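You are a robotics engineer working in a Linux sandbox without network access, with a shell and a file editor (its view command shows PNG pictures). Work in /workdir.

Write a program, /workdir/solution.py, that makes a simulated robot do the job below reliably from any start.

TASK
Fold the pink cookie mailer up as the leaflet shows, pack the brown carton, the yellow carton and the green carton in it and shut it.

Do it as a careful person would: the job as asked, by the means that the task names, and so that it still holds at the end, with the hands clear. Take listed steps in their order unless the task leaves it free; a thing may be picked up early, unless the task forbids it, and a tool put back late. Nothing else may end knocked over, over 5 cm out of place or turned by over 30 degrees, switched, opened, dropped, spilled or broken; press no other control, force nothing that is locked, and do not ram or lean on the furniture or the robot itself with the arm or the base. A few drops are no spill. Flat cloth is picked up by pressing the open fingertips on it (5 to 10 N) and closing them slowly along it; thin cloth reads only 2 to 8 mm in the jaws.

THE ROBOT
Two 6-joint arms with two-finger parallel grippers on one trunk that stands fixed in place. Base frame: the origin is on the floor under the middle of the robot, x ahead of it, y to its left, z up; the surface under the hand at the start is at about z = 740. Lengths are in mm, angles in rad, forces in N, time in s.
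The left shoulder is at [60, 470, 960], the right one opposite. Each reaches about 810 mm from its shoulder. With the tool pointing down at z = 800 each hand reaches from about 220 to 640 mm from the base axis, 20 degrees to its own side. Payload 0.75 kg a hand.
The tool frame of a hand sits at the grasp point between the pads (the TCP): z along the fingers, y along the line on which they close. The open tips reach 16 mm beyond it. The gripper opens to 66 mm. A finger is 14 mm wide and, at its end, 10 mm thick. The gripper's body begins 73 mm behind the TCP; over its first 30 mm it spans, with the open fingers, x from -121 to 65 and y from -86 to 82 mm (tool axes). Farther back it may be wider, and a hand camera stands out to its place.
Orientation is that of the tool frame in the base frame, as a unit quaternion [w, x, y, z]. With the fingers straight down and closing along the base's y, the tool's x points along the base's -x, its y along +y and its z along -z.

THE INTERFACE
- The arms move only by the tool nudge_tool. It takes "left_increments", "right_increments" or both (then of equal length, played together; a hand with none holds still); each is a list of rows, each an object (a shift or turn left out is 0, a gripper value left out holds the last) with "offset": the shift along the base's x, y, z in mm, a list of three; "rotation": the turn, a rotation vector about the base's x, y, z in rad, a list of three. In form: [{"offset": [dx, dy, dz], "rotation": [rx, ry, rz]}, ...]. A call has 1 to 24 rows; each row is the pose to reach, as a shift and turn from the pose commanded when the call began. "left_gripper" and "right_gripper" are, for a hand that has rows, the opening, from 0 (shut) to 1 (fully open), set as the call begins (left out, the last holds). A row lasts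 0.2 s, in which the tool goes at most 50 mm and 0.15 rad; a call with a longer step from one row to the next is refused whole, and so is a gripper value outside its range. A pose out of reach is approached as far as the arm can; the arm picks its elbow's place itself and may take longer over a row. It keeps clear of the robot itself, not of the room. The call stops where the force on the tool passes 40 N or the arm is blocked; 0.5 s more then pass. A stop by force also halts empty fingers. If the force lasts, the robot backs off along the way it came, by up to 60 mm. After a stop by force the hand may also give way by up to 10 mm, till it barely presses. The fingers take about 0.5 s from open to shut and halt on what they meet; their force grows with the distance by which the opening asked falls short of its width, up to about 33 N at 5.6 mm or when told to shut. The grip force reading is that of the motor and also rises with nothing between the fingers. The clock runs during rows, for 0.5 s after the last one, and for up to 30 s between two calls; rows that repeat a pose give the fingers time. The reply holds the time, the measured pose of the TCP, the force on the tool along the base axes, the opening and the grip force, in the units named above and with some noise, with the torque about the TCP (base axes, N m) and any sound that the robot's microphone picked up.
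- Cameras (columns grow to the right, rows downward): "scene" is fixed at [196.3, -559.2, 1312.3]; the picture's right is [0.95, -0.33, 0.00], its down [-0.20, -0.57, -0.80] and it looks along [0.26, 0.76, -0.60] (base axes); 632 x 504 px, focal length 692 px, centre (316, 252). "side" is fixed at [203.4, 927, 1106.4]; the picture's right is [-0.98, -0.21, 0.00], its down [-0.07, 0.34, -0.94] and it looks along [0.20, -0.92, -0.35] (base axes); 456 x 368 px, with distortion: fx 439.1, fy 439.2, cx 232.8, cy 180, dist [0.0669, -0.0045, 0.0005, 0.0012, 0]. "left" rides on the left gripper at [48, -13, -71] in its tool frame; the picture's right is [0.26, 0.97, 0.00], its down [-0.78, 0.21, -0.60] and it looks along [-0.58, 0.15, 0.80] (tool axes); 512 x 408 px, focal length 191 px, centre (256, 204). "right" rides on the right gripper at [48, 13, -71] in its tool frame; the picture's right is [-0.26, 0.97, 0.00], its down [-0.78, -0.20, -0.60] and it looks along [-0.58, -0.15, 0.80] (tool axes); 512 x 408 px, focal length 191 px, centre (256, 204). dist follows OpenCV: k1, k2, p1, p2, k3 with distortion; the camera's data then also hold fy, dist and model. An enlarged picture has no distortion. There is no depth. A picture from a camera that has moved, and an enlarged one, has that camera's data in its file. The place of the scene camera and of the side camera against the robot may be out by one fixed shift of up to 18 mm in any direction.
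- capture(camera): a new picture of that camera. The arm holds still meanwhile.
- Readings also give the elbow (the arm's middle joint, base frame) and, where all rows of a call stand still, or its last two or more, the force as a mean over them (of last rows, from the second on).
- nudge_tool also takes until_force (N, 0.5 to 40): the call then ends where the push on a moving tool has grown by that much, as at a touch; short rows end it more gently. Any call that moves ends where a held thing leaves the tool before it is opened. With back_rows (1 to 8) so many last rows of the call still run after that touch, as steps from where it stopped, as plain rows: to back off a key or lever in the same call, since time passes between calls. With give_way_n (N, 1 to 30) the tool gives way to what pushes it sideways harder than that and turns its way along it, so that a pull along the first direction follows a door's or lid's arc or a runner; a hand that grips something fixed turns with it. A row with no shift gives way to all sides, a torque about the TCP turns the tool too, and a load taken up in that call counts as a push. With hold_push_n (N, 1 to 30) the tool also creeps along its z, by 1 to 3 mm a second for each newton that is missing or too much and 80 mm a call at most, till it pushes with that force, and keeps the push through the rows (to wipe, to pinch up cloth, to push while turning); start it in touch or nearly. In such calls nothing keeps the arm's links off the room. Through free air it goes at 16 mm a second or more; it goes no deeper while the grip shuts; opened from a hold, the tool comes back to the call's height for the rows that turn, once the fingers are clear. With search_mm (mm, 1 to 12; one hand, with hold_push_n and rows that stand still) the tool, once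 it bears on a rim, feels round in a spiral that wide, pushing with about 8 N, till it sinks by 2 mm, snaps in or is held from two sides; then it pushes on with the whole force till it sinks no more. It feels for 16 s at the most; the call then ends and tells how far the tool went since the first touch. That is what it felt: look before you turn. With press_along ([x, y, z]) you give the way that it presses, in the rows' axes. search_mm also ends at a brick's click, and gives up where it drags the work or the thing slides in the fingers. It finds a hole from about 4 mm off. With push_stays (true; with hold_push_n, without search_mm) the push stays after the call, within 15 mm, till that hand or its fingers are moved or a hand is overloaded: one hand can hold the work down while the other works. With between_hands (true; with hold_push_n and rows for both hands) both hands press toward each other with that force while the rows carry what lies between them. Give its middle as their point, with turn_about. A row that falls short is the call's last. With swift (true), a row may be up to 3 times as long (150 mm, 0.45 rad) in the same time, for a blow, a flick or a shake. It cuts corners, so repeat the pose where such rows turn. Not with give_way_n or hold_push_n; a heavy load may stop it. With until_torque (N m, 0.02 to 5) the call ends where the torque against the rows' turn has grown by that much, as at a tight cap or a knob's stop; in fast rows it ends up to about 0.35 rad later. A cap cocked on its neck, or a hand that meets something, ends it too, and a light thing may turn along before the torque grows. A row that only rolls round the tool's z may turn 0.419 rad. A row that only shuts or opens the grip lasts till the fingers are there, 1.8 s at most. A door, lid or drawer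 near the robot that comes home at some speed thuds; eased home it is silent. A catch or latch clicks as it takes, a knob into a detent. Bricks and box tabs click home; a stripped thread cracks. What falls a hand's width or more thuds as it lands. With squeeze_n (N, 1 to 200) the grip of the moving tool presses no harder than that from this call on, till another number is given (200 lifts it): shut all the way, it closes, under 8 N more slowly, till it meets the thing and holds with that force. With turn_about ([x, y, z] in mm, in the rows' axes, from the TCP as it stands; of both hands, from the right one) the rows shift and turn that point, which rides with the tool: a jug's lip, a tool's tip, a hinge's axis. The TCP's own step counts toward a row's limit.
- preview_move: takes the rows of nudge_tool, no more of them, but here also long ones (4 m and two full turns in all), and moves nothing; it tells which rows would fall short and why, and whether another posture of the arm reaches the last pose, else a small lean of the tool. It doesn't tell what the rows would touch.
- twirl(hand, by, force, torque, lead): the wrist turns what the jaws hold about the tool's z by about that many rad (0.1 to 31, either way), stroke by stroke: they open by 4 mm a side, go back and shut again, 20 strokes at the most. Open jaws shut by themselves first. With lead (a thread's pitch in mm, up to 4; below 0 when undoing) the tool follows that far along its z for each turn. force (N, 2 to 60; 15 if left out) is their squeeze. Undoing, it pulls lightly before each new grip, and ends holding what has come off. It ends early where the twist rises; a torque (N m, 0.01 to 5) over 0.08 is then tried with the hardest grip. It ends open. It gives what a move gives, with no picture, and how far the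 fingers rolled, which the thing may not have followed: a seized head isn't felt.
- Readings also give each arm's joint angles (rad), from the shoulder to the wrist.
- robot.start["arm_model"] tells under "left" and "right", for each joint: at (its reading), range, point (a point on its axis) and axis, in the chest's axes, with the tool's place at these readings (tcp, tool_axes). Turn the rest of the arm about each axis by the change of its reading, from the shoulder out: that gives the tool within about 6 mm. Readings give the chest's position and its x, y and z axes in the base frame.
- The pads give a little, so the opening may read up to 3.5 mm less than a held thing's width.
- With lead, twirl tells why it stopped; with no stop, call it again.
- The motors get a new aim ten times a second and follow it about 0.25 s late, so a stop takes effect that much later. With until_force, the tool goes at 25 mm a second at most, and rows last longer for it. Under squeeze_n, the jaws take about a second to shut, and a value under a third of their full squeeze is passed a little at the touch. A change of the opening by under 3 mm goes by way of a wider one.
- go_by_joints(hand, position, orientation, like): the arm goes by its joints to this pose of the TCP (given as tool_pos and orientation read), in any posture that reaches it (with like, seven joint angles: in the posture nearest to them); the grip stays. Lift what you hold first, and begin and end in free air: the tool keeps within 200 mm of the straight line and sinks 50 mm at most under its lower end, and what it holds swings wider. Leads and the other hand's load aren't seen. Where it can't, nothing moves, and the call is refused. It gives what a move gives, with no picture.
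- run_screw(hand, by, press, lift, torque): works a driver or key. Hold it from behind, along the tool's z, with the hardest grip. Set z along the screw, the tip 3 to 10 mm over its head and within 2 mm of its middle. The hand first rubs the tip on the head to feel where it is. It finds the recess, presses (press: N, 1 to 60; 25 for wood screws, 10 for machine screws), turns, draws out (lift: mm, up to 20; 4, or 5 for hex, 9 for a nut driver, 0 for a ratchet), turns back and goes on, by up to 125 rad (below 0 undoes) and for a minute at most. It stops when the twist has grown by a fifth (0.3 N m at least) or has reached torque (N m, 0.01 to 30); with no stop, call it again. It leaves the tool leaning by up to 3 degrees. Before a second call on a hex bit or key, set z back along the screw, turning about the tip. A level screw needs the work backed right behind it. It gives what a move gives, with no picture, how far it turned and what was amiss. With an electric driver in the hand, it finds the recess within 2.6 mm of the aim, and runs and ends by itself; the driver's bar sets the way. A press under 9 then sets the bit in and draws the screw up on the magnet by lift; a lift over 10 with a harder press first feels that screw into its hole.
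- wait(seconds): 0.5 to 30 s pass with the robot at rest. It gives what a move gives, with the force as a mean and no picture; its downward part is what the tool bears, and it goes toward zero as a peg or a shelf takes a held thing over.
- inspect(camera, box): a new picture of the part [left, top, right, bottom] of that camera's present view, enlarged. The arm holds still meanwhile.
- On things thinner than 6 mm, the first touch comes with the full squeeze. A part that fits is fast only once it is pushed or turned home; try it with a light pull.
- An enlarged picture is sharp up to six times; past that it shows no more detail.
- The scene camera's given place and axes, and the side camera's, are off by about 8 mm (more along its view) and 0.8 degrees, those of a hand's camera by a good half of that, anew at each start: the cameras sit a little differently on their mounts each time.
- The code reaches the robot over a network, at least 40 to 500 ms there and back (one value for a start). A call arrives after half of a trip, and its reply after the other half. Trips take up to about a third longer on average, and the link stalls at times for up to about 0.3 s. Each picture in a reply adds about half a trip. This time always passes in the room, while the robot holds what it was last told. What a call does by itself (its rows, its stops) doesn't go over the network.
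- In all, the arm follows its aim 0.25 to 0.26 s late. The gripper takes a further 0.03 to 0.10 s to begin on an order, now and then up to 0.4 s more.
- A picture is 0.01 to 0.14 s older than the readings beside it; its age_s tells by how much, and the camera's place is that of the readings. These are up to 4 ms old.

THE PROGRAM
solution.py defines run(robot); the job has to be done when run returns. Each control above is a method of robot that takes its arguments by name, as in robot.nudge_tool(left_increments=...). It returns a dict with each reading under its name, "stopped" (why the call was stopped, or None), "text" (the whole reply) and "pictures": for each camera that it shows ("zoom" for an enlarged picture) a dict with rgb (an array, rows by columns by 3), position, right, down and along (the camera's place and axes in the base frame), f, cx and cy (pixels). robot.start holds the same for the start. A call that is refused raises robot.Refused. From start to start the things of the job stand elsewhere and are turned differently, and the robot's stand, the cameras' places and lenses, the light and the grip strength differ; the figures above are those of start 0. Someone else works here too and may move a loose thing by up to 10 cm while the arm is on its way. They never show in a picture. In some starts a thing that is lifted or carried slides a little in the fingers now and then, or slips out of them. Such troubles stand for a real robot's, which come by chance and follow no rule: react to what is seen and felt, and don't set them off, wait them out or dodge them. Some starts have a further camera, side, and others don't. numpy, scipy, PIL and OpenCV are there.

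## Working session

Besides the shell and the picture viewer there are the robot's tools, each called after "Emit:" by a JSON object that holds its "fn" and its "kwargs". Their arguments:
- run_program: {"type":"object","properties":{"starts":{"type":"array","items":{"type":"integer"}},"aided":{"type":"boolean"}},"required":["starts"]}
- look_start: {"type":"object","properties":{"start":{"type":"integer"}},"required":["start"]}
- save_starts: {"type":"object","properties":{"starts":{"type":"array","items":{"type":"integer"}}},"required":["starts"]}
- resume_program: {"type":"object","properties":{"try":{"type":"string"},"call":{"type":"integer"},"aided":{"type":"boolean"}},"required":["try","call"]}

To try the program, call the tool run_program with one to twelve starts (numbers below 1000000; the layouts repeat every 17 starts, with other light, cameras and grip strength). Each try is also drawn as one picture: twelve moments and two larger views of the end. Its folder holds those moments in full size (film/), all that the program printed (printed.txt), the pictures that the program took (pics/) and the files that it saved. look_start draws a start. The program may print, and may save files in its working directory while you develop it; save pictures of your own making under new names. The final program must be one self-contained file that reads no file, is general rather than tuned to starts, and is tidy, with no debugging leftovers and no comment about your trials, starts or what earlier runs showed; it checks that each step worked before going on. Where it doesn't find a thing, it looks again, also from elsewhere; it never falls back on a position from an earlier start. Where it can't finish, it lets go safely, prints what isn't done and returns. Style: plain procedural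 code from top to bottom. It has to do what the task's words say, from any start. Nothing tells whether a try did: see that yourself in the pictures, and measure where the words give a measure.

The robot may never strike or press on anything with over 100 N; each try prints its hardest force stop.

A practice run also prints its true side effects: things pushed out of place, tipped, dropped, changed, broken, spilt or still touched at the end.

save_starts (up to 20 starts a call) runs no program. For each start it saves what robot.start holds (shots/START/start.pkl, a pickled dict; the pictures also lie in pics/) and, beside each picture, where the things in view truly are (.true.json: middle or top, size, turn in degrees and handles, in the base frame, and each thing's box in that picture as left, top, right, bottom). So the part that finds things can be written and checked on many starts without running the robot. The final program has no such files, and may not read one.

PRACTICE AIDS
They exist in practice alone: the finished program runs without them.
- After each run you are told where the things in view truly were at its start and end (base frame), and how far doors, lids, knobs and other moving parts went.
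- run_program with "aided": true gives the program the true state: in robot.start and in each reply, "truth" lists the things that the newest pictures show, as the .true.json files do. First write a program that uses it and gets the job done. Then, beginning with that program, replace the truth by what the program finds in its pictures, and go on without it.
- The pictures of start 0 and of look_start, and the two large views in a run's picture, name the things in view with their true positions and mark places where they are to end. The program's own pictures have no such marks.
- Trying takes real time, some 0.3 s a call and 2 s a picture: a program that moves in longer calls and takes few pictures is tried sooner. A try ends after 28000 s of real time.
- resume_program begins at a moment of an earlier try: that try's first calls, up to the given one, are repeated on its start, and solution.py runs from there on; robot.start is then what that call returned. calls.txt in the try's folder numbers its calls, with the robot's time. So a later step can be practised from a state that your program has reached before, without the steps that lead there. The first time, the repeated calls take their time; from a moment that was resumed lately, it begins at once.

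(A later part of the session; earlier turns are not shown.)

```bash
cd /workdir; cat f/p6_pack.py f/p7_shut.py f/p8_run.py f/dev.py
```

```text
# ---------------------------------------------------------------- the cartons

SLOTS = (45.5, -45.5, 0)
PACKING_PITCH = -18
GRASP_HEIGHT = 15
GRASP_OPENING = 56
HAND_LANE = vec((345, -100), (545, -100), (545, -205), (345, -205))


def work_area():
    """For each cell of the table's grid, its distance from where the mailer and the low hands will pass."""
    grid = table_grid(5)
    free = np.ones(grid.shape[:2], np.uint8)
    outlines = [HAND_LANE]
    stops = [frame(), SCOOPING_PLACE, *REARING_WAY, WAY_HOME, HOME]
    for leg, (start, end) in enumerate(zip(stops, stops[1:])):
        for x, y, yaw in np.linspace(start, start + np.r_[end[:2] - start[:2], wrap(end[2] - start[2])], 12):
            outlines += [np.array(panel[3]) @ rz(yaw)[:2, :2].T + (x, y) for name, panel in PANELS.items()
                         if leg < 3 or name.split()[-1] in ("floor", "outer", "top", "inner")]
    for outline in outlines:
        cv2.fillPoly(free, [np.round((outline - grid[0, 0, :2]) / 5).astype(np.int32)], 0)
    return 5 * cv2.distanceTransform(free, cv2.DIST_L2, 5)


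def gap_to_work(pose):
    columns, rows = np.round((carton_points(pose)[:, :2] - table_grid(5)[0, 0, :2]) / 5).astype(int).T
    return job.work_area[rows, columns].min()


def in_the_way():
    return [colour for colour in COLOURS if gap_to_work(job.cartons[colour]) < 14]


def obstacles_for(colour):
    return np.vstack([mailer_points()] + [carton_points(job.cartons[c]) for c in COLOURS if c != colour])


def over_carton(pose, turn, pitch, lean=0):
    axes = rz(pose[2] + turn) @ rx(lean) @ tool_axes("right", pitch, 0, -180)
    return vec(*pose[:2], TABLE + GRASP_HEIGHT) - axes @ TIP, axes, ZERO


def best_grasp(pose, obstacles, pitches, leans=(0,)):
    """The (turn, pitch, lean) that suits best to take a carton at a pose; None if none does."""
    found = []
    for turn, pitch, lean in itertools.product((0, 180), pitches, leans):
        grasp = over_carton(pose, turn, pitch, lean)
        postures = [posture("right", *w[:2]) for w in (grasp, shifted(grasp, z=70), shifted(grasp, z=25, back=110))]
        if all(q is not None and q[1] < 1.16 and q[4] > 0.3 and abs(q[5]) < 2.9 for q in postures):
            gap = min(room("right", shifted(grasp, back=back), GRASP_OPENING, obstacles) for back in (0, 25, 110))
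            strain = max(0, 0.6 - min(q[4] for q in postures)) + max(0, max(q[2] for q in postures) - 2.6)
            if gap > 3:
                found.append((abs(lean) + abs(pitch) / 4 + 40 * strain - min(gap, 20), (turn, pitch, lean)))
    return min(found)[1] if found else None


def take_carton(colour, way):
    """Picks a carton up in one of the ways that best_grasp tells."""
    hand, seen = "right", job.cartons[colour].copy()
    grasp = over_carton(seen, *way)
    swing({hand: shifted(grasp, z=25, back=110), "left": parked("left")}, {hand: OPEN})
    move(hand, shifted(grasp, back=110), free=True)
    look_at_carton(colour)
    pose = job.cartons[colour]
    pose[2] = seen[2] + wrap(pose[2] - seen[2], 180)
    need(norm(pose - seen) < 15, f"the {colour} carton has moved")
    grasp = over_carton(pose, *way)
    move(hand, shifted(grasp, back=25), 20, grip=GRASP_OPENING, free=True)
    settle(hand)
    move(hand, grasp, 8, free=True)
    set_grip(hand, 0, squeeze_n=15)
    set_grip(hand, 0)
    need(35 < width(hand) < 44, f"the {colour} carton isn't in the fingers")
    job.carrying = True
    move(hand, shifted(grasp, z=70), 20)


def release_carton(opening):
    need(width("right") > 35, "the carton has slipped from the fingers")
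    job.carrying = False
    set_grip("right", opening, squeeze_n=200)


def free_spot(colour, pitch):
    """A pose out of the way at which a carton can be set down and later be taken for packing."""
    obstacles, now = obstacles_for(colour), job.cartons[colour]
    others = np.vstack([carton_points(job.cartons[c]) for c in COLOURS if c != colour])[:, :2]
    spots = [vec(x, y, 0) for x in range(290, 575, 10) for y in range(-250, -150, 10)]
    for pose in sorted(spots, key=lambda pose: norm(pose[:2] - now[:2]) / 4 + pose[1]):
        beside = (np.abs(others - pose[:2]) - (CARTON[:2] / 2 + (14, 34))).max(1).min()
        if beside > 0 and gap_to_work(pose) > 19 and best_grasp(pose, obstacles, [PACKING_PITCH]):
            way = best_grasp(pose, obstacles, [pitch])
            if way:
                return over_carton(pose, *way), pose
    return None


def set_aside(colours):
    """Moves the first of these cartons for which there is a grasp and a free spot."""
    for colour in colours:
        way = best_grasp(job.cartons[colour], obstacles_for(colour), (0, -18, 18, -30, 30), (0, -8, 8, -15, 15))
        found = way and free_spot(colour, way[1])
        if found:
            break
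    need(found, "there is no way to set a carton aside")
    take_carton(colour, way)
    down, job.cartons[colour] = found
    swing({"right": shifted(down, z=70)})
    move("right", shifted(down, z=12), 15, free=True)
    move("right", shifted(down, z=1), 5)
    release_carton(GRASP_OPENING)
    move("right", [shifted(down, back=45), shifted(down, back=45, z=90)], 25, free=True)


def clear_work_area():
    job.work_area = work_area()
    set_aside(sorted(in_the_way(), key=lambda colour: job.cartons[colour][1]))


def is_packed(colour):
    u, v, _ = to_mailer(carton_points(job.cartons[colour])).T
    return u.min() > -44 and u.max() < 50 and np.abs(v).max() < 79


def pack(colour, slot):
    hand = "right"
    way = best_grasp(job.cartons[colour], obstacles_for(colour), [PACKING_PITCH])
    if not way:
        return set_aside([colour])

    def over_slot(z, v=slot):
        return spot((4, v, z), tool_axes(hand, PACKING_PITCH, 0, -180))

    take_carton(colour, way)
    place, axes, _ = arms[hand].aim
    move(hand, (vec(place[0], min(place[1], job.origin[1] - 280), TABLE + 100), axes, ZERO), 25)
    swing({hand: over_slot(105, -280)})
    move(hand, over_slot(100), 25)
    look(["left"])
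    move(hand, over_slot(84), 10, free=True)
    settle(hand)
    move(hand, over_slot(28 if slot else 32), 8)
    release_carton(46)
    job.cartons[colour] = vec(*to_base((4, slot, 0))[:2], job.yaw)
    move(hand, over_slot(70), 10)
    move(hand, [over_slot(115), over_slot(150, -200)], 25, free=True)


# ---------------------------------------------------------------- tuck flap, wings and lid

def hold_side(hand, place):
    """Grips a finished side wall and brings the mailer to a place by it."""
    def grasp():
        return spot((-24, SIDE[hand] * 89.7, 38), tool_axes(hand, -8, 0, -180))

    swing({hand: shifted(grasp(), u=-10, v=SIDE[hand] * 70, z=20, back=70)}, {hand: 36})
    move(hand, shifted(grasp(), back=70), free=True)
    confirm(hand)
    move(hand, shifted(grasp(), back=30), 15, free=True)
    settle(hand)
    move(hand, grasp(), 8, free=True)
    move(hand, pressing(grasp(), 8), grip=0)
    need(5 < width(hand) < 12, "the side wall isn't in the fingers")
    if distance_from(place) > 8:
        carry(hand, place, grasp)
        move(hand, pressing(grasp(), 8))
    look([OTHER[hand]])


def free_side(hand):
    move(hand, shifted(arms[hand].aim), grip=34)
    move(hand, shifted(arms[hand].aim, back=80), 15, free=True)
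    move(hand, shifted(arms[hand].aim, v=SIDE[hand] * 70, z=40), free=True)


def lid_frame(back, lid):
    """The middle of the lid's crease, and axes with x out of the lid's outer face and z along the lid."""
    return vec(51.4 + 58 * cos(back), 0, CARD / 2 + 58 * sin(back)), ry(90 - back - lid)


def fold_tuck(hand):
    """Pinches the tuck flap from the side and bends it so that it rests at a good half of square."""
    back, lid, start, top = job.angles["back"], job.angles["lid"], job.angles["tuck"], 100

    def pinch(angle):
        crease, axes = lid_frame(back - (angle - start) / 25, lid - (angle - start) / 12)
        flap = axes @ ry(-angle)
        target = crease + axes @ vec(0, 0, 99.4) + flap @ vec(0, SIDE[hand] * 56, 31)
        return spot(target, flap @ tool_axes(hand, 0, 80, 90))

    swing({hand: shifted(pinch(start), v=SIDE[hand] * 70)}, {hand: 50})
    move(hand, pinch(start), 12, free=True)
    settle(hand)
    set_grip(hand, 0)
    need(holds_card(hand), "the tuck flap isn't in the fingers")
    move(hand, [pinch(angle) for angle in np.linspace(start, top, 9)], 10)
    move(hand, [pinch(angle) for angle in np.linspace(top, 0.56 * top, 5)], 12)
    set_grip(hand, 30)
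    move(hand, shifted(arms[hand].aim, v=SIDE[hand] * 70), 14, free=True)
    expect({"tuck": 54})


def fold_wing(hand):
    """Sweeps a wing round with one finger and pinches it nearly flat against the lid."""
    crease, lid = lid_frame(job.angles["back"], job.angles["lid"])
    axes, gap = lid @ tool_axes(hand, 0, 62, 90), 9

    def pad(ahead, v, opening=OPEN):
        point = vec(0, -np.sign(axes[0, 1]) * opening / 2, 14)
        return spot(crease + lid @ vec(-ahead, SIDE[hand] * v, 42), axes, point)

    pinched = pad(gap, 54, gap + 1.5)
    swing({hand: shifted(pad(-10, 185), z=90)}, {hand: OPEN})
    move(hand, [pad(-22, 160), pad(-22, 114)], 18, free=True)
    move(hand, [pad(10, 112), pad(25, 103), pad(33, 90), pad(32, 74), pad(23, 56)], 7)
    move(hand, line(pad(23, 56), pinched, count=3), 50, grip=gap + 1.5)
    move(hand, line(pinched, pad(33, 60), count=3), 50, grip=OPEN)
    move(hand, [pad(33, 90), pad(30, 170)], 12)
    expect({hand + " wing": 94})


def tuck_is_folded():
    return job.angles["tuck"] > 42


def wing_is_folded(hand):
    return job.angles[hand + " wing"] > 86


def fold_flaps(hand):
    hold_side(OTHER[hand], HOME if hand == "left" else CLOSING_PLACE)
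    if not tuck_is_folded():
        fold_tuck(hand)
        look([hand])
    if not wing_is_folded(hand):
        fold_wing(hand)
    free_side(OTHER[hand])


def lid_slope():
    """The lid's angle over the open top: 0 when shut."""
    return 180 - job.angles["back"] - job.angles["lid"]


def on_lid(slope, back, along):
    """A point of the lid's middle line, and the lid's outward normal."""
    crease = vec(51.4 + 58 * cos(back), 0, 59.3)
    return crease + along * vec(-cos(slope), 0, sin(slope)), vec(sin(slope), 0, cos(slope))


def before_front(hand, gap=0):
    return spot((-63 - gap, SIDE[hand] * 12, 34), rz(SIDE[hand] * 18) @ tool_axes(hand, 0, 62, -90))


def lower_lid():
    """Creases the lid till it stands half open by itself; the left hand keeps the box from sliding."""
    hand, other, low = "right", "left", 33
    start, back = lid_slope(), job.angles["back"]
    axes = rz(22) @ tool_axes(hand, 0, 54, -90)

    def finger(slope, gap=0):
        point, normal = on_lid(slope, np.interp(slope, (60, max(start, 61)), (90, back)), 78)
        push = 0 if gap else np.interp(slope, (30, 95), (2, 0))
        return spot(point + normal * (CARD / 2 + gap), axes, tip_corner(axes, vec(-1, 0, -1)), -normal * push)

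    swing({other: shifted(before_front(other, 8), v=110, z=70), hand: shifted(finger(start, 14), v=-120, z=40)},
          {hand: 0, other: 0})
    move(other, before_front(other, 8), free=True)
    confirm(hand)
    move(other, before_front(other), 8, free=True)
    move(hand, finger(start, 14), 25, free=True)
    move(hand, [finger(slope) for slope in np.linspace(start, low, 9)], 7)
    move(hand, [finger(45), finger(60), finger(80, 14), shifted(finger(80, 14), v=-120, z=40)], 14)
    move(other, [before_front(other, 8), shifted(before_front(other, 8), v=110, z=70)], free=True)
    expect({"lid": 26, "back": 87})


def tuck_is_in():
    return lid_slope() < 35 and job.angles["tuck"] > 75


def lead_tuck_in():
    """One finger on the tuck flap bends it and draws the lid down till the flap is behind the front wall."""
    hand, other, lever = "left", "right", 33
    start, bend, back = lid_slope(), job.angles["tuck"], job.angles["back"]
    axes, rear_axes = rz(22) @ tool_axes(hand, 0, 63, -90), rz(26) @ tool_axes(other, 0, 53, -90)
    rear_corner = tip_corner(rear_axes, vec(-1, 0, -1))

    def finger(slope, tuck, gap=0):
        crease, _ = on_lid(slope, np.interp(tuck, (bend, bend + 35), (back, 88)), 99.4)
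        along, normal = vec(-cos(tuck - slope), 0, -sin(tuck - slope)), vec(-sin(tuck - slope), 0, cos(tuck - slope))
        push = np.clip(tuck - bend, 0, 0.42 * tuck) * 4.4 / lever
        return spot(crease + along * lever + normal * (CARD / 2 + gap), axes, tip_corner(axes, vec(1, 0, -1)),
                    -normal * push)

    def behind(gap):
        return spot((54.5 + gap, -18, 22), rear_axes, rear_corner)

    swing({other: shifted(behind(25), u=-20, v=-140, z=100), hand: shifted(finger(start, bend, 18), v=90, z=40)},
          {hand: 0, other: 0})
    move_both({other: [shifted(behind(25), z=60), behind(25)], hand: finger(start, bend, 18)}, 25, free=True)
    confirm(hand)
    move(other, behind(0), 8, free=True)
    stop = behind(0)
    settle(hand)
    move(hand, finger(start, bend), 6)
    for slope, tuck in (((start + 41) / 2, bend + 2), (41, bend + 5), (39, max(72, bend + 8)), (38, 88), (37, 101),
                        (29, 101), (22, 100)):
        brace = job.axes @ vec(-max(0, tuck - 60) / 8, 0, 0)
        play({hand: line(arms[hand].aim, finger(slope, tuck), 6), other: [(*stop[:2], brace)]})
        given = where(other, rear_corner)[0] - 54.5
        if tuck > 70 and given > 0:
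            set_frame(*to_base((given, 0, 0))[:2], job.yaw)
    last = arms[hand].aim
    play({hand: line(last, shifted(last, u=-17), count=6), other: line(arms[other].aim, stop, count=6)})
    move(hand, shifted(last, u=-25, z=17), 6)
    move_both({other: [behind(12), shifted(behind(12), v=-120, z=70)], hand: shifted(last, u=-20, v=60, z=90)}, 25)
    expect({"lid": 70, "tuck": 90, "back": 88})


def lid_is_shut():
    return lid_slope() < 6 and job.angles["tuck"] > 75


def press_lid():
    hand = "left"
    axes = rz(22) @ tool_axes(hand, 0, 63, -90)

    def finger(z, press=0):
        return spot((-24, 0, z), axes, tip_corner(axes, vec(1, 0, -1)), -press * UP)

    above = 75 + 76 * math.tan(math.radians(np.clip(lid_slope(), 0, 40)))
    swing({hand: shifted(finger(above + 30), v=60)}, {hand: 0})
    move(hand, finger(above), free=True)
    confirm(hand)
    move(hand, [finger(75, 3), finger(60, 4)], 5)
    move(hand, finger(58, 9), 5)
    move(hand, [finger(68), finger(100)], 5)
    move(hand, shifted(finger(140), v=90), free=True)
    expect({"lid": 91, "tuck": 88, "back": 89})


# ---------------------------------------------------------------- the job

def let_go():
    """Stops pressing, opens the fingers a little, and draws both hands back and up."""
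    job.carrying = False
    for hand in HANDS:
        try:
            move(hand, shifted(arms[hand].aim), grip=min(OPEN, width(hand) + 22), squeeze_n=200)
            if arms[hand].aim[0][2] < TABLE + 230:
                move(hand, shifted(arms[hand].aim, back=50), 12)
                move(hand, shifted(arms[hand].aim, v=SIDE[hand] * 60, z=TABLE + 250 - arms[hand].aim[0][2]), 20)
        except Trouble as trouble:
            print(f"the {hand} hand couldn't draw back: {trouble}")


def until(done, step, *arguments, tries=4, then=look):
    """Takes a step and looks, again and again, till what the step is for holds."""
    for _ in range(tries):
        if done():
            return
        try:
            step(*arguments)
        except Trouble as trouble:
            print(f"{step.__name__}: {trouble}")
            let_go()
        then()
    need(done(), f"{step.__name__} didn't work")


def look_at_everything():
    look()
    find_cartons()


def run(robot):
    set_up(robot)
    job.carrying, job.cartons = False, {}
    job.angles, job.changed = {name: 0.0 for name in PANELS if name != "floor"}, set()
    try:
        calibrate()
        find_cartons()
        job.work_area = work_area()
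        until(lambda: not in_the_way(), clear_work_area, tries=7, then=find_cartons)
        until(lambda: distance_from(SCOOPING_PLACE) < 25, slide_blank)
        until(lambda: job.angles["back"] > 55, raise_front_and_back)
        until(lambda: job.angles["front"] > 78, crease_front)
        for hand in HANDS:
            until(lambda: ear_is_in(hand, "back") and ear_is_in(hand, "front"), fold_ears, hand)
        for hand in HANDS:
            until(lambda: side_is_shut(hand), shut_side, hand)
        find_cartons()
        for colour, slot in zip(COLOURS, SLOTS):
            until(lambda: is_packed(colour), pack, colour, slot, then=look_at_everything)
        until(lambda: tuck_is_folded() and wing_is_folded("left"), fold_flaps, "left")
        until(lambda: wing_is_folded("right"), fold_flaps, "right")
        until(lambda: lid_slope() < 76, lower_lid)
        until(tuck_is_in, lead_tuck_in)
        until(lid_is_shut, press_lid)
        print("The mailer is folded, packed and shut.")
    except Trouble as trouble:
        print("Not done:", trouble)
        let_go()
    swing({hand: parked(hand) for hand in HANDS})


# ================= DEV =================
import pickle, sys, time, traceback
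np.set_printoptions(precision=1, suppress=True, linewidth=200)
D = SimpleNamespace(n=0, T={}, pics=0, looks=[], step='', k=0, off=None, calls=[], fmax=0, t0=time.time())
TN = {'front': 'front wall', 'back': 'back wall', 'lid': 'lid', 'tuck': 'tuck flap'}
for _h in HANDS:
    TN.update({f'{_h} {a}': f'{_h} {b}' for a, b in (('front ear', 'front ear'), ('back ear', 'back ear'), ('wing', 'lid wing'), ('outer', 'outer wall'), ('top', 'wall top'), ('inner', 'inner wall'))})
def short(k): return ''.join(w[0] for w in k.split()) if ' ' in k else k
def note(reply):
    for x in reply.get('truth') or []: D.T[x['name'].replace('pink cookie mailer ', '')] = dict(x, n=D.pics)
_call = call
def call(control, **arguments):
    D.n += 1
    r = _call(control, **arguments)
    if r.get('pictures'): D.pics += 1; note(r)
    if 'left_tool_pos' in r:
        f = sys._getframe(1); names = []
        while f and len(names) < 7: names.append(f'{f.f_code.co_name}:{f.f_lineno}'); f = f.f_back
        names = [x for x in names if x.split(':')[0] not in ('send', 'play', 'move', 'move_both', 'set_grip', 'swing', 'move_held', 'until', 'run', '_run')]
        x = ' | '.join(l for l in r['text'].split('\n') if l and not l.startswith(('t:', 'left_', 'right_', 'chest', 'left joints', 'right joints', 'stops so')))
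        s = f'{D.n} t{r["t"]:.0f} {"<".join(names[:2])} '
        if hasattr(job, 'origin'):
            for h in HANDS:
                if h + '_increments' in arguments:
                    s += f'{h[0]} tip{where(h)} err{(measured(h)[0] - arms[h].aim[0]) @ job.axes} F{np.array(r[h + "_contact_force"]) @ job.axes} w{width(h)} '
        D.calls.append(s + x[:200])
        if r['stopped'] and 'left the tool' not in r['stopped']: print('   STOP', s, r['stopped'][:80])
    return r
_picture = picture
def picture(name, points=None):
    v = _picture(name, points)
    if v: v['index'] = D.pics
    return v
def true_xy(c, yaw):
    o, p, a = D.off
    return vec(*(p + rz(a)[:2, :2] @ (vec(*c[:2]) - o)), yaw + a)
def true_frame():
    m = D.T['pink cookie mailer']; p = true_xy(m['centre'], m['yaw'] + 90); p[2] = wrap(p[2]); return p
def record(kind, views, **more):
    D.looks.append(dict(kind=kind, step=D.step, n=D.n, caller=[f.name for f in traceback.extract_stack()[-6:-2]], views=[{k: v for k, v in w.items() if k not in ('rgb', 'pink', 'hidden') and not k.startswith('_')} for w in views],
        frame=frame(), angles=dict(job.angles), changed=set(job.changed), cartons={k: v.copy() for k, v in job.cartons.items()}, T=dict(D.T), off=D.off,
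        hands={h: (*measured(h), width(h), read_joints(h)) for h in HANDS}, **more))
def fresh(name, views): return name in D.T and views and D.T[name]['n'] >= min(v['index'] for v in views)
def state():
    return ' '.join(f'{short(k)}={a:.0f}' for k, a in job.angles.items() if abs(a) > 2.5) + f' {frame()}'
_track, _fit_cartons = track, fit_cartons
def track(views, quick=False):
    record('track', views, quick=quick)
    if VISION: return _track(views, quick)
    if fresh('pink cookie mailer', views):
        d = distance_from(true_frame())
        if d > 25: print(f'   {D.n} jump {frame()} -> {true_frame()} quick={quick}')
        need(not quick or d < 12, 'the mailer has moved')
        if not quick: set_frame(*true_frame())
    if not quick:
        for k, t in TN.items():
            if fresh(t, views): job.angles[k] = D.T[t]['now']
        job.changed = set()
    D.calls.append('      ' + state())
def fit_cartons(views, colours):
    record('cartons', views, colours=colours)
    if VISION: return _fit_cartons(views, colours)
    for c in colours:
        if c + ' carton' in D.T:
            t = D.T[c + ' carton']; p = true_xy(t['centre'], t['yaw'] + 90)
            if c in job.cartons and (norm(p[:2] - job.cartons[c][:2]) > 6 or t['tilt'] > 3): print(f'   {D.n} {c} {job.cartons[c]} -> {p} z {t["centre"][2]} tilt {t["tilt"]}')
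            job.cartons[c] = p
    need(len(job.cartons) == 3, 'cartons unseen')
_calibrate = calibrate
def calibrate():
    if RESUME: return
    _calibrate(); m = D.T.get('pink cookie mailer')
    if m:
        D.off = (vec(*m['centre'][:2]), frame()[:2], wrap(job.yaw - m['yaw'] - 90))
        print('cal', D.n, job.reading['t'], frame(), 'off', D.off[1] - D.off[0], round(D.off[2], 1), job.trusted)
def dump():
    pickle.dump(dict(looks=D.looks, arms=arms, cameras={k: {a: b for a, b in v.items() if a != 'rgb'} for k, v in job.cameras.items()}), open('looks.pkl', 'wb')); open('trace.txt', 'w').write('\n'.join(D.calls) + '\n')
_until = until
def until(done, step, *arguments, **options):
    D.k += 1
    if RESUME and D.k < D.resume_k: return
    def wrapped(*a):
        D.step = step.__name__ + ''.join(' ' + str(x) for x in a)
        pickle.dump((dict((k, v) for k, v in vars(job).items() if k not in ('robot', 'reading')), arms, {k: v for k, v in vars(D).items() if k not in ('looks', 'calls')}), open(f'state_{D.n}.pkl', 'wb'))
        print(f'{D.n} t{job.reading["t"]:.0f} {D.step} | {state()}'); D.calls.append('==== ' + D.step)
        if STOP and D.step.startswith(STOP): raise SystemExit
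        return step(*a)
    wrapped.__name__ = step.__name__
    _until(done, wrapped, *arguments, **options)
_set_up = set_up
def set_up(robot):
    if not RESUME: note(robot.start); return _set_up(robot)
    job.robot, job.reading = robot, robot.start
_find_cartons = find_cartons
def find_cartons():
    if RESUME and not hasattr(D, 'resume_k'):
        j, a, d = pickle.load(open(RESUME, 'rb')); vars(job).update(j); arms.update(a); vars(D).update(d); D.resume_k = D.k; D.k = 0; D.pics = 0
        for t in D.T.values(): t['n'] = -1
        return
    if RESUME and D.k < D.resume_k: return
    _find_cartons()
_run = run
def run(robot):
    try: _run(robot)
    except SystemExit: pass
    except Exception: print(traceback.format_exc()[-900:])
    print(f'END {D.n} t{job.reading["t"]:.0f} real {time.time() - D.t0:.0f} pics {D.pics} | {state() if hasattr(job, "origin") else ""}'); dump()
```

```bash
cd /workdir; nproc; free -g | head -2; ls runs | tail -8; ls runs/102_start12 | head -40; grep -n "reach" runs/102_start12/trace.txt | cut -c1-330 | head -20; grep -n "reach" runs/102_start9/trace.txt | cut -c1-330 | head -20
```

```text
2
               total        used        free      shared  buff/cache   available
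Mem:               3           0           3           0           0           3
098_start12
099_start12
100_start12
101_start12
102_start0
102_start12
102_start8
102_start9
calls.txt
film
film.png
looks.pkl
pics
printed.txt
solution.py
state_115.pkl
state_128.pkl
state_156.pkl
state_185.pkl
state_247.pkl
state_264.pkl
state_281.pkl
state_311.pkl
state_341.pkl
state_395.pkl
state_449.pkl
state_503.pkl
state_51.pkl
state_72.pkl
state_93.pkl
trace.txt
157:213 t421 raise_front_and_back:1113<wrapped:1808 l tip[20.5  6.6  7.4] err[ 0.6  1.7 -1.8] F[-0.1  1.   7.3] w0.0 r tip[-35.  -60.1  27.4] err[-11.8   1.7  -1. ] F[-0.3  1.2  1.6] w65.9 right hand out of reach, approached as far as the arm can: row 7 (row 7: joint 2 at its end (1 is at the shoulder); short by 4.0 mm and 0.0 r
158:214 t423 raise_front_and_back:1114<wrapped:1808 r tip[-41.4 -60.   14.4] err[ 10.1   1.9 -14. ] F[2.7 2.1 4.9] w2.6 right hand out of reach, approached as far as the arm can: row 1 (row 1: joint 2 at its end (1 is at the shoulder); short by 9.0 mm and 0.017 rad)
162:218 t433 seat:966<raise_front_and_back:1118 r tip[-41.6 -60.7  12.8] err[  9.7   1.2 -15.6] F[ 8.6  5.9 10.5] w2.6 right hand out of reach, approached as far as the arm can: row 1 (row 1: joint 2 at its end (1 is at the shoulder); short by 23.0 mm and 0.035 rad)
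164:220 t439 carry:976<raise_front_and_back:1121 r tip[-30.8 -25.4  14. ] err[18.3 35.2  1.3] F[2.6 8.2 5. ] w2.6 right hand out of reach, approached as far as the arm can: row 6 (row 6: the arm would meet the robot's body; short by 4.0 mm and 0.017 rad)
176:235 t468 raise_front_and_back:1138<wrapped:1808 r tip[121.8 -39.2  83.6] err[-6.  21.8 -2.7] F[5.4 5.6 7.9] w2.5 right hand out of reach, approached as far as the arm can: row 10 (row 10: joint 2 at its end (1 is at the shoulder); short by 6.0 mm and 0.017 rad)
135:186 t337 scoop_front:1082<raise_front_and_back:1106 l tip[7.4 8.1 6.6] err[-3.8  4.1 -2.5] F[ 4.4 -1.   9.2] w0.3 r tip[-21.7 -48.2  46.6] err[-16.1  -3.8   5.4] F[-12.7  -2.    2.8] w66.0 right hand out of reach, approached as far as the arm can: row 6 (row 6: joint 2 at its end (1 is at the shoulder); short by 5.0 mm and 0
136:187 t338 scoop_front:1083<raise_front_and_back:1106 l tip[8.2 8.  6.5] err[-3.   4.  -2.6] F[1.4 1.1 9.4] w0.3 r tip[-19.  -47.9  50.1] err[ 57.5  -3.5 -56.1] F[-12.8  -3.8  -0.5] w66.0 right hand out of reach, approached as far as the arm can: row 1 (row 1: joint 2 at its end (1 is at the shoulder); short by 24.0 mm and 0.0
139:192 t344 raise_front_and_back:1111<wrapped:1808 r tip[-21.  -70.5  26.1] err[ 54.7  -8.  -62.1] F[-6.7 -2.4  1.2] w66.0 right hand out of reach, approached as far as the arm can: row 10 (row 10: joint 2 at its end (1 is at the shoulder); short by 4.0 mm and 0.052 rad)
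140:193 t345 raise_front_and_back:1112<wrapped:1808 r tip[-21.5 -71.   16.8] err[ 54.3  -8.7 -17.4] F[-0.5  0.3  3.2] w66.0 right hand out of reach, approached as far as the arm can: row 2 (row 2: joint 2 at its end (1 is at the shoulder); short by 12.0 mm and 0.0 rad)
141:194 t346 raise_front_and_back:1113<wrapped:1808 l tip[8.5 7.9 6.4] err[-2.9  4.2 -2.7] F[-0.5  2.4  7.7] w0.3 r tip[-22.5 -71.4  10.8] err[  0.3  -9.1 -17.4] F[5.4 2.3 4.8] w66.0 right hand out of reach, approached as far as the arm can: row 2 (row 2: joint 2 at its end (1 is at the shoulder); short by 7.0 mm and 0.0 rad)
```

```bash
cd /workdir; cat runs/102_start12/printed.txt | cut -c1-250; echo; cat runs/102_start9/printed.txt | cut -c1-250; cat dev/mock2.py | head -120
```

```text
cal 45 111.6 [367.1 105.8   7.6] off [ 8.1 -4.2] -1.4 ['left', 'right', 'scene', 'side']
51 t127 clear_work_area |  [367.1 105.8   7.6]
72 t165 clear_work_area |  [367.1 105.8   7.6]
93 t205 clear_work_area |  [367.1 105.8   7.6]
   115 brown [ 500. -250.    0.] -> [ 494.3 -252.4    0.6] z 754.0 tilt 0
115 t243 slide_blank |  [367.1 105.8   7.6]
128 t268 raise_front_and_back |  [318.5 164.   20.6]
   STOP 144 t299 scoop_front:1080<raise_front_and_back:1106 l tip[20.1  6.3  8.1] err[-5.1  2.8 -1.1] F[-1.8  1.4  3.5] w0.0 r tip[-75.7 -47.3   7.7] err[-31.8  -2.8 -50.5] F[ 2.   0.5 -0.5] w65.9  stopped in row 5 (left hand): the force on the tool 
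raise_front_and_back: stopped in row 5 (left hand): the force on the tool passed its limit at 40 N (the readings are from after the stop); the commanded pose is now the measured one
156 t317 raise_front_and_back |  [333.6 168.6  21.6]
   STOP 173 t349 scoop_front:1080<raise_front_and_back:1106 l tip[24.6  6.   6.1] err[-0.4  0.6 -3.3] F[ 3.8  3.  15.9] w0.1 r tip[-72.7 -47.9   9.8] err[-29.2  -3.5 -48.5] F[-0.8 -0.3 -0.8] w65.9  stopped in row 4 (left hand): the force on the tool 
raise_front_and_back: stopped in row 4 (left hand): the force on the tool passed its limit at 40 N (the readings are from after the stop); the commanded pose is now the measured one
185 t367 raise_front_and_back |  [346.7 173.3  22.6]
   224 jump [287.  30. -14.] -> [307.   64.3  -7.4] quick=False
   247 jump [375.  20.   0.] -> [383.7  48.4   9.6] quick=False
247 t487 crease_front | front=30 back=68 [383.7  48.4   9.6]
   264 jump [383.7  48.4   9.6] -> [398.8  53.   16.6] quick=False
264 t522 crease_front | front=74 back=68 lfe=-14 [398.8  53.   16.6]
   281 jump [398.8  53.   16.6] -> [411.9  58.7  23.6] quick=False
281 t557 fold_ears left | front=80 back=68 lfe=-16 rfe=-5 [411.9  58.7  23.6]
   295 jump [375.  20.   0.] -> [362.6  43.9  10.6] quick=False
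311 t616 fold_ears right | front=80 back=60 lfe=81 lbe=71 rfe=-5 [362.6  43.9  10.6]
341 t676 shut_side left | front=81 back=62 lfe=81 lbe=71 rfe=89 rbe=72 [380.   20.5  -0.4]
   355 jump [375.  20.   0.] -> [365.5  40.8   9.6] quick=False
   370 jump [365.5  40.8   9.6] -> [353.   61.1  20.6] quick=False
   395 jump [353.   61.1  20.6] -> [353.3  76.1   9.6] quick=False
395 t766 shut_side left | front=72 back=86 lfe=52 lbe=71 lo=5 lt=43 li=6 rfe=88 rbe=72 [353.3  76.1   9.6]
   409 jump [375.  20.   0.] -> [363.5  42.9   9.6] quick=False
   424 jump [363.5  42.9   9.6] -> [353.1  66.1  18.6] quick=False
   449 jump [353.1  66.1  18.6] -> [342.4  80.4   7.6] quick=False
449 t857 shut_side left | front=76 back=86 lfe=51 lbe=68 lo=3 lt=55 li=6 rfe=88 rbe=56 [342.4  80.4   7.6]
   463 jump [375.  20.   0.] -> [366.5  41.8  10.6] quick=False
   478 jump [366.5  41.8  10.6] -> [356.1  65.1  19.6] quick=False
   503 jump [356.1  65.1  19.6] -> [344.4  80.3   9.6] quick=False
503 t950 shut_side left | front=77 back=86 lfe=51 lbe=65 lt=57 li=6 rfe=88 rbe=20 [344.4  80.3   9.6]
   517 jump [375.  20.   0.] -> [366.5  42.8  10.6] quick=False
   532 jump [366.5  42.8  10.6] -> [356.1  66.1  20.6] quick=False
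   557 jump [356.1  66.1  20.6] -> [344.5  84.3  10.6] quick=False
Not done: shut_side didn't work
END 560 t1048 real 1735 pics 161 | front=77 back=86 lfe=51 lbe=63 lt=58 li=6 rfe=88 rbe=20 [344.5  84.3  10.6]

cal 48 100.8 [254.7  60.5 -10.7] off [ 3.7 -1.5] 0.3 ['left', 'right', 'scene', 'side']
54 t113 clear_work_area |  [254.7  60.5 -10.7]
74 t141 clear_work_area |  [254.7  60.5 -10.7]
   95 brown [ 330. -250.    0.] -> [ 336.5 -252.     0.3] z 754.0 tilt 0
95 t179 clear_work_area |  [254.7  60.5 -10.7]
117 t215 slide_blank |  [254.7  60.5 -10.7]
   131 jump [313. 168.  23.] -> [293.2 141.8  11.3] quick=False
131 t240 slide_blank |  [293.2 141.8  11.3]
144 t260 raise_front_and_back |  [315.1 164.9  21.3]
   177 jump [314.1 164.9  24.3] -> [329.  170.   33.3] quick=False
raise_front_and_back: the front wall isn't in the fingers
207 t366 raise_front_and_back | front=37 [329.1 165.   32.3]
   246 jump [287.  30. -14.] -> [295.9  20.8 -22.7] quick=False
   269 jump [375.  20.   0.] -> [406.    9.4  -6.7] quick=False
269 t471 crease_front | front=36 back=68 lfe=-10 [406.    9.4  -6.7]
   286 jump [406.    9.4  -6.7] -> [425.    9.5   3.3] quick=False
286 t501 crease_front | front=73 back=68 lfe=-14 ro=-3 [425.    9.5   3.3]
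   303 jump [425.    9.5   3.3] -> [447.9  14.6  14.3] quick=False
303 t532 crease_front | front=76 back=68 lfe=-15 ro=-3 [447.9  14.6  14.3]
   320 jump [447.9  14.6  14.3] -> [469.9  23.8  26.3] quick=False
320 t562 fold_ears left | front=79 back=59 lfe=-12 ro=-3 [469.9  23.8  26.3]
   334 jump [375.  20.   0.] -> [382.9  12.3  -7.7] quick=False
350 t616 fold_ears left | front=79 back=58 lfe=24 lbe=74 [383.   10.3  -8.7]
   364 jump [375.  20.   0.] -> [383.   10.3  -8.7] quick=False
376 t655 fold_ears left | front=79 back=58 lfe=24 lbe=74 [386.    8.3  -8.7]
   388 jump [375.  20.   0.] -> [381.9  12.3  -8.7] quick=False
400 t693 fold_ears left | front=79 back=58 lfe=24 lbe=73 [386.   10.3  -9.7]
   411 jump [375.  20.   0.] -> [382.9  12.3  -8.7] quick=False
Not done: fold_ears didn't work
END 426 t735 real 1258 pics 143 | front=79 back=58 lfe=24 lbe=73 [387.   10.3  -9.7]
"""Runs the final-style program on an ideal kinematic robot: only for vetting paths."""
import sys,pickle,glob,json,numpy as np,os,math,cv2,traceback
from scipy.spatial.transform import Rotation as Rot
src=''.join(open(f).read() for f in sorted(glob.glob('/workdir/f/p?_*.py')))
ns={}; exec(compile(src,'solution.py','exec'),ns); globals().update({k:v for k,v in ns.items() if not k.startswith('__')})
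np.set_printoptions(precision=1,suppress=True,linewidth=200)
start=int(sys.argv[1]); STOP=sys.argv[2] if len(sys.argv)>2 else ''; T={}
for f in glob.glob(f'/workdir/shots/{start}/pics/*.true.json'):
    for t in json.load(open(f))['things']: T[t['name']]=t
def caller():
    n=[f'{f.name}:{f.lineno}' for f in traceback.extract_stack() if f.filename=='solution.py' and f.name not in ('send','play','move','move_both','set_grip','swing','move_held','until','run')]
    return '<'.join(n[::-1][:2])
class R:
    Refused=KeyError
    def __init__(s): s.start=pickle.load(open(f'/workdir/shots/{start}/start.pkl','rb')); s.t=0; s.n=0; s.pics=0
    def reply(s):
        r=dict(s.start); r['text']=''; r['t']=s.t; s.n+=1; r['stopped']=None
        for h in HANDS:
            q=joints_for(h,*arms[h].aim[:2],arms[h].q); p,M=chain(h,q)[:2]; x,y,z,w=Rot.from_matrix(M).as_quat()
            r[h+'_tool_pos']=p; r[h+'_orientation']=[w,x,y,z]; r[h+'_joint angles']=np.insert(q,2,0); r[h+'_grip_width']=arms[h].opening or (40 if job.carrying else 8.5)
        return r
    def nudge_tool(s,**k): s.t+=.9+.2*len(k.get('left_increments') or k['right_increments']); return s.reply()
    def inspect(s,**k): s.t+=.4; s.pics+=1; return s.reply()
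    capture=inspect
NAMES=['tip']*2+['finger']*8+['rail','plate','cam','d405','mount','body','wrist']
_HP={}
def hp(h,w):
    k=(h,round(w))
    if k not in _HP:
        X=[block_edges(*b) for b in hand_blocks(h,w)]; _HP[k]=(np.vstack(X),np.concatenate([[n]*len(x) for n,x in zip(NAMES,X)]))
    return _HP[k]
_PP={}
for n_,p_ in PANELS.items():
    poly_=np.array(p_[3],np.float32); lo_,hi_=poly_.min(0),poly_.max(0)
    pts_=[(u,v) for u in np.arange(lo_[0]+3,hi_[0],8) for v in np.arange(lo_[1]+3,hi_[1],8) if cv2.pointPolygonTest(poly_,(float(u),float(v)),False)>0]
    pts_+=[tuple(x) for a,b in zip(poly_,np.roll(poly_,-1,0)) for x in np.linspace(a,b,max(2,int(norm(a-b)/5)))]
    _PP[n_]=np.c_[np.array(pts_),np.full(len(pts_),1.2)]
H=np.full(table_grid(5).shape[:2],999.); G0=table_grid(5)[0,0,:2]
def clearance(pose,w,only,free):
    out={}; F=panel_frames(job.angles); W={h:hp(h,w[h])[0]@pose[h][1].T+pose[h][0] for h in pose}
    for h in only:
        X,N=hp(h,w[h]); p,A=pose[h]; B=hand_blocks(h,w[h]); o=OTHER[h]; m=N!='tip'
        if h=='right' and PH[0]:
            c=np.round((W[h][:,:2]-G0)/5).astype(int); np.minimum.at(H,(c[:,1],c[:,0]),W[h][:,2]-740)
        i=W[h][m][:,2].argmin()
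        if N[m][i]!='finger' or W[h][m][i,2]<741: out[h[0]+':'+N[m][i]+'-table']=W[h][m][i,2]-742.5
        d=gap_to_blocks(W[h],STAND)[:,0]; out[h[0]+':'+N[d.argmin()]+'-stand']=d.min()
        d=(556+(W[h][:,2]-740)*.25-W[h][:,0])+(W[h][:,1]<-10)*99; out[h[0]+':'+N[d.argmin()]+'-leaflet']=d.min()
        for a,b in ((h,o),(o,h)):
            d=gap_to_blocks((W[a]-pose[b][0])@pose[b][1],hand_blocks(b,w[b])); i,j=np.unravel_index(d.argmin(),d.shape); nm={a:hp(a,w[a])[1][i],b:NAMES[j]}
            k='l:%s-r:%s'%(nm['left'],nm['right']); out[k]=min(out.get(k,99),d.min())
        for n,X in _PP.items():
            d=gap_to_blocks((to_base(X@F[n][0].T+F[n][1])-p)@A,B).min(0)-1.2
            for j in np.where(d<12)[0]:
                if j<10 and not free: continue
                if j<10 and abs(F[n][0][2,2])>.999 and F[n][1][2]<1: continue
                k=h[0]+':'+NAMES[j]+'-'+n.replace('left ','L').replace('right ','R').replace(' ',''); out[k]=min(out.get(k,99),d[j])
        for c,cp in job.cartons.items():
            d=gap_to_blocks((carton_points(cp)-p)@A,B).min(0); j=d.argmin()
            if not job.carrying and 'take_carton' not in caller(): out[h[0]+':'+NAMES[j]+'-'+c]=d[j]
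    return out
PH=[False]; _play=ns['play']
def play(paths,grips=None,free=False,again=True,**o):
    n=max(len(v) for v in paths.values()); worst={}; w={h:(grips or {}).get(h,arms[h].opening) for h in HANDS}
    if job.carrying: w['right']=40
    sw='swing' in [f.name for f in traceback.extract_stack()[-3:]]
    for i in sorted(set(np.linspace(0,n-1,min(n,12)).round().astype(int))):
        pose={h:(paths[h][min(i,len(paths[h])-1)][:2] if h in paths else arms[h].aim[:2]) for h in HANDS}
        for k,d in clearance(pose,w,paths,free).items():
            if d<(15 if '-r:' in k else 10 if sw or 'stand' in k or 'leaflet' in k else 6 if 'table' in k else 2) and d<worst.get(k,(99,))[0]: worst[k]=(d,i)
    if worst: print('  ','SW' if sw else 'fr' if free else '  ',caller(),' '.join('%s %.0f@%d/%d'%(k,d,i,n) for k,(d,i) in sorted(worst.items(),key=lambda x:x[1])[:4]))
    for h,v in paths.items():
        q=arms[h].q; rg=arms[h].limits
        for i,x in enumerate(v):
            q2=joints_for(h,x[0],x[1],q)
            if norm(true_pose(h,q2)[0]-x[0])>.5 or (q2<rg[:,0]+.05).any() or (q2>rg[:,1]-.05).any() or q2[2]<.2 or np.abs(q2-q).max()>.35 or q2[4]<.3: print('   REACH',caller(),h,i,n,np.round(q2,2).tolist()); break
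            q=q2
    return _play(paths,grips,free,again,**o)
ns['play']=play
def cal():
    m=T['pink cookie mailer']; set_frame(*m['centre'][:2],wrap(m['yaw']+90)); job.trusted=['left','right','scene','side']
    job.cartons={c:vec(*T[c+' carton']['centre'][:2],T[c+' carton']['yaw']+90) for c in COLOURS}
    for h in HANDS: ns['swing']({h:ns['viewpoint'](h),OTHER[h]:parked(OTHER[h])})
ns['calibrate']=cal; ns['track']=ns['fit_cartons']=lambda *a,**k:None
_need=ns['need']; ns['need']=lambda ok,why:None if 'fingers' in why else _need(ok,why)
_until=ns['until']
def until(done,step,*a,**k):
    def wrapped(*b):
        PH[0]=step.__name__ in ('slide_blank','raise_front_and_back','crease_front','fold_ears','shut_side')
        print('%.0f %s %s'%(r.t,step.__name__,b),{c:p.round().tolist() for c,p in job.cartons.items()} if step.__name__ in ('slide_blank','pack') else '')
        if STOP and step.__name__==STOP: raise SystemExit
        step(*b); PH[0]=False
    wrapped.__name__=step.__name__; _until(done,wrapped,*a,**k)
ns['until']=until
r=R()
try: ns['run'](r)
except SystemExit: pass
print('mock time %.0f s, calls %d, pics %d'%(r.t,r.n,r.pics)); np.save('/tmp/H.npy',H)
```

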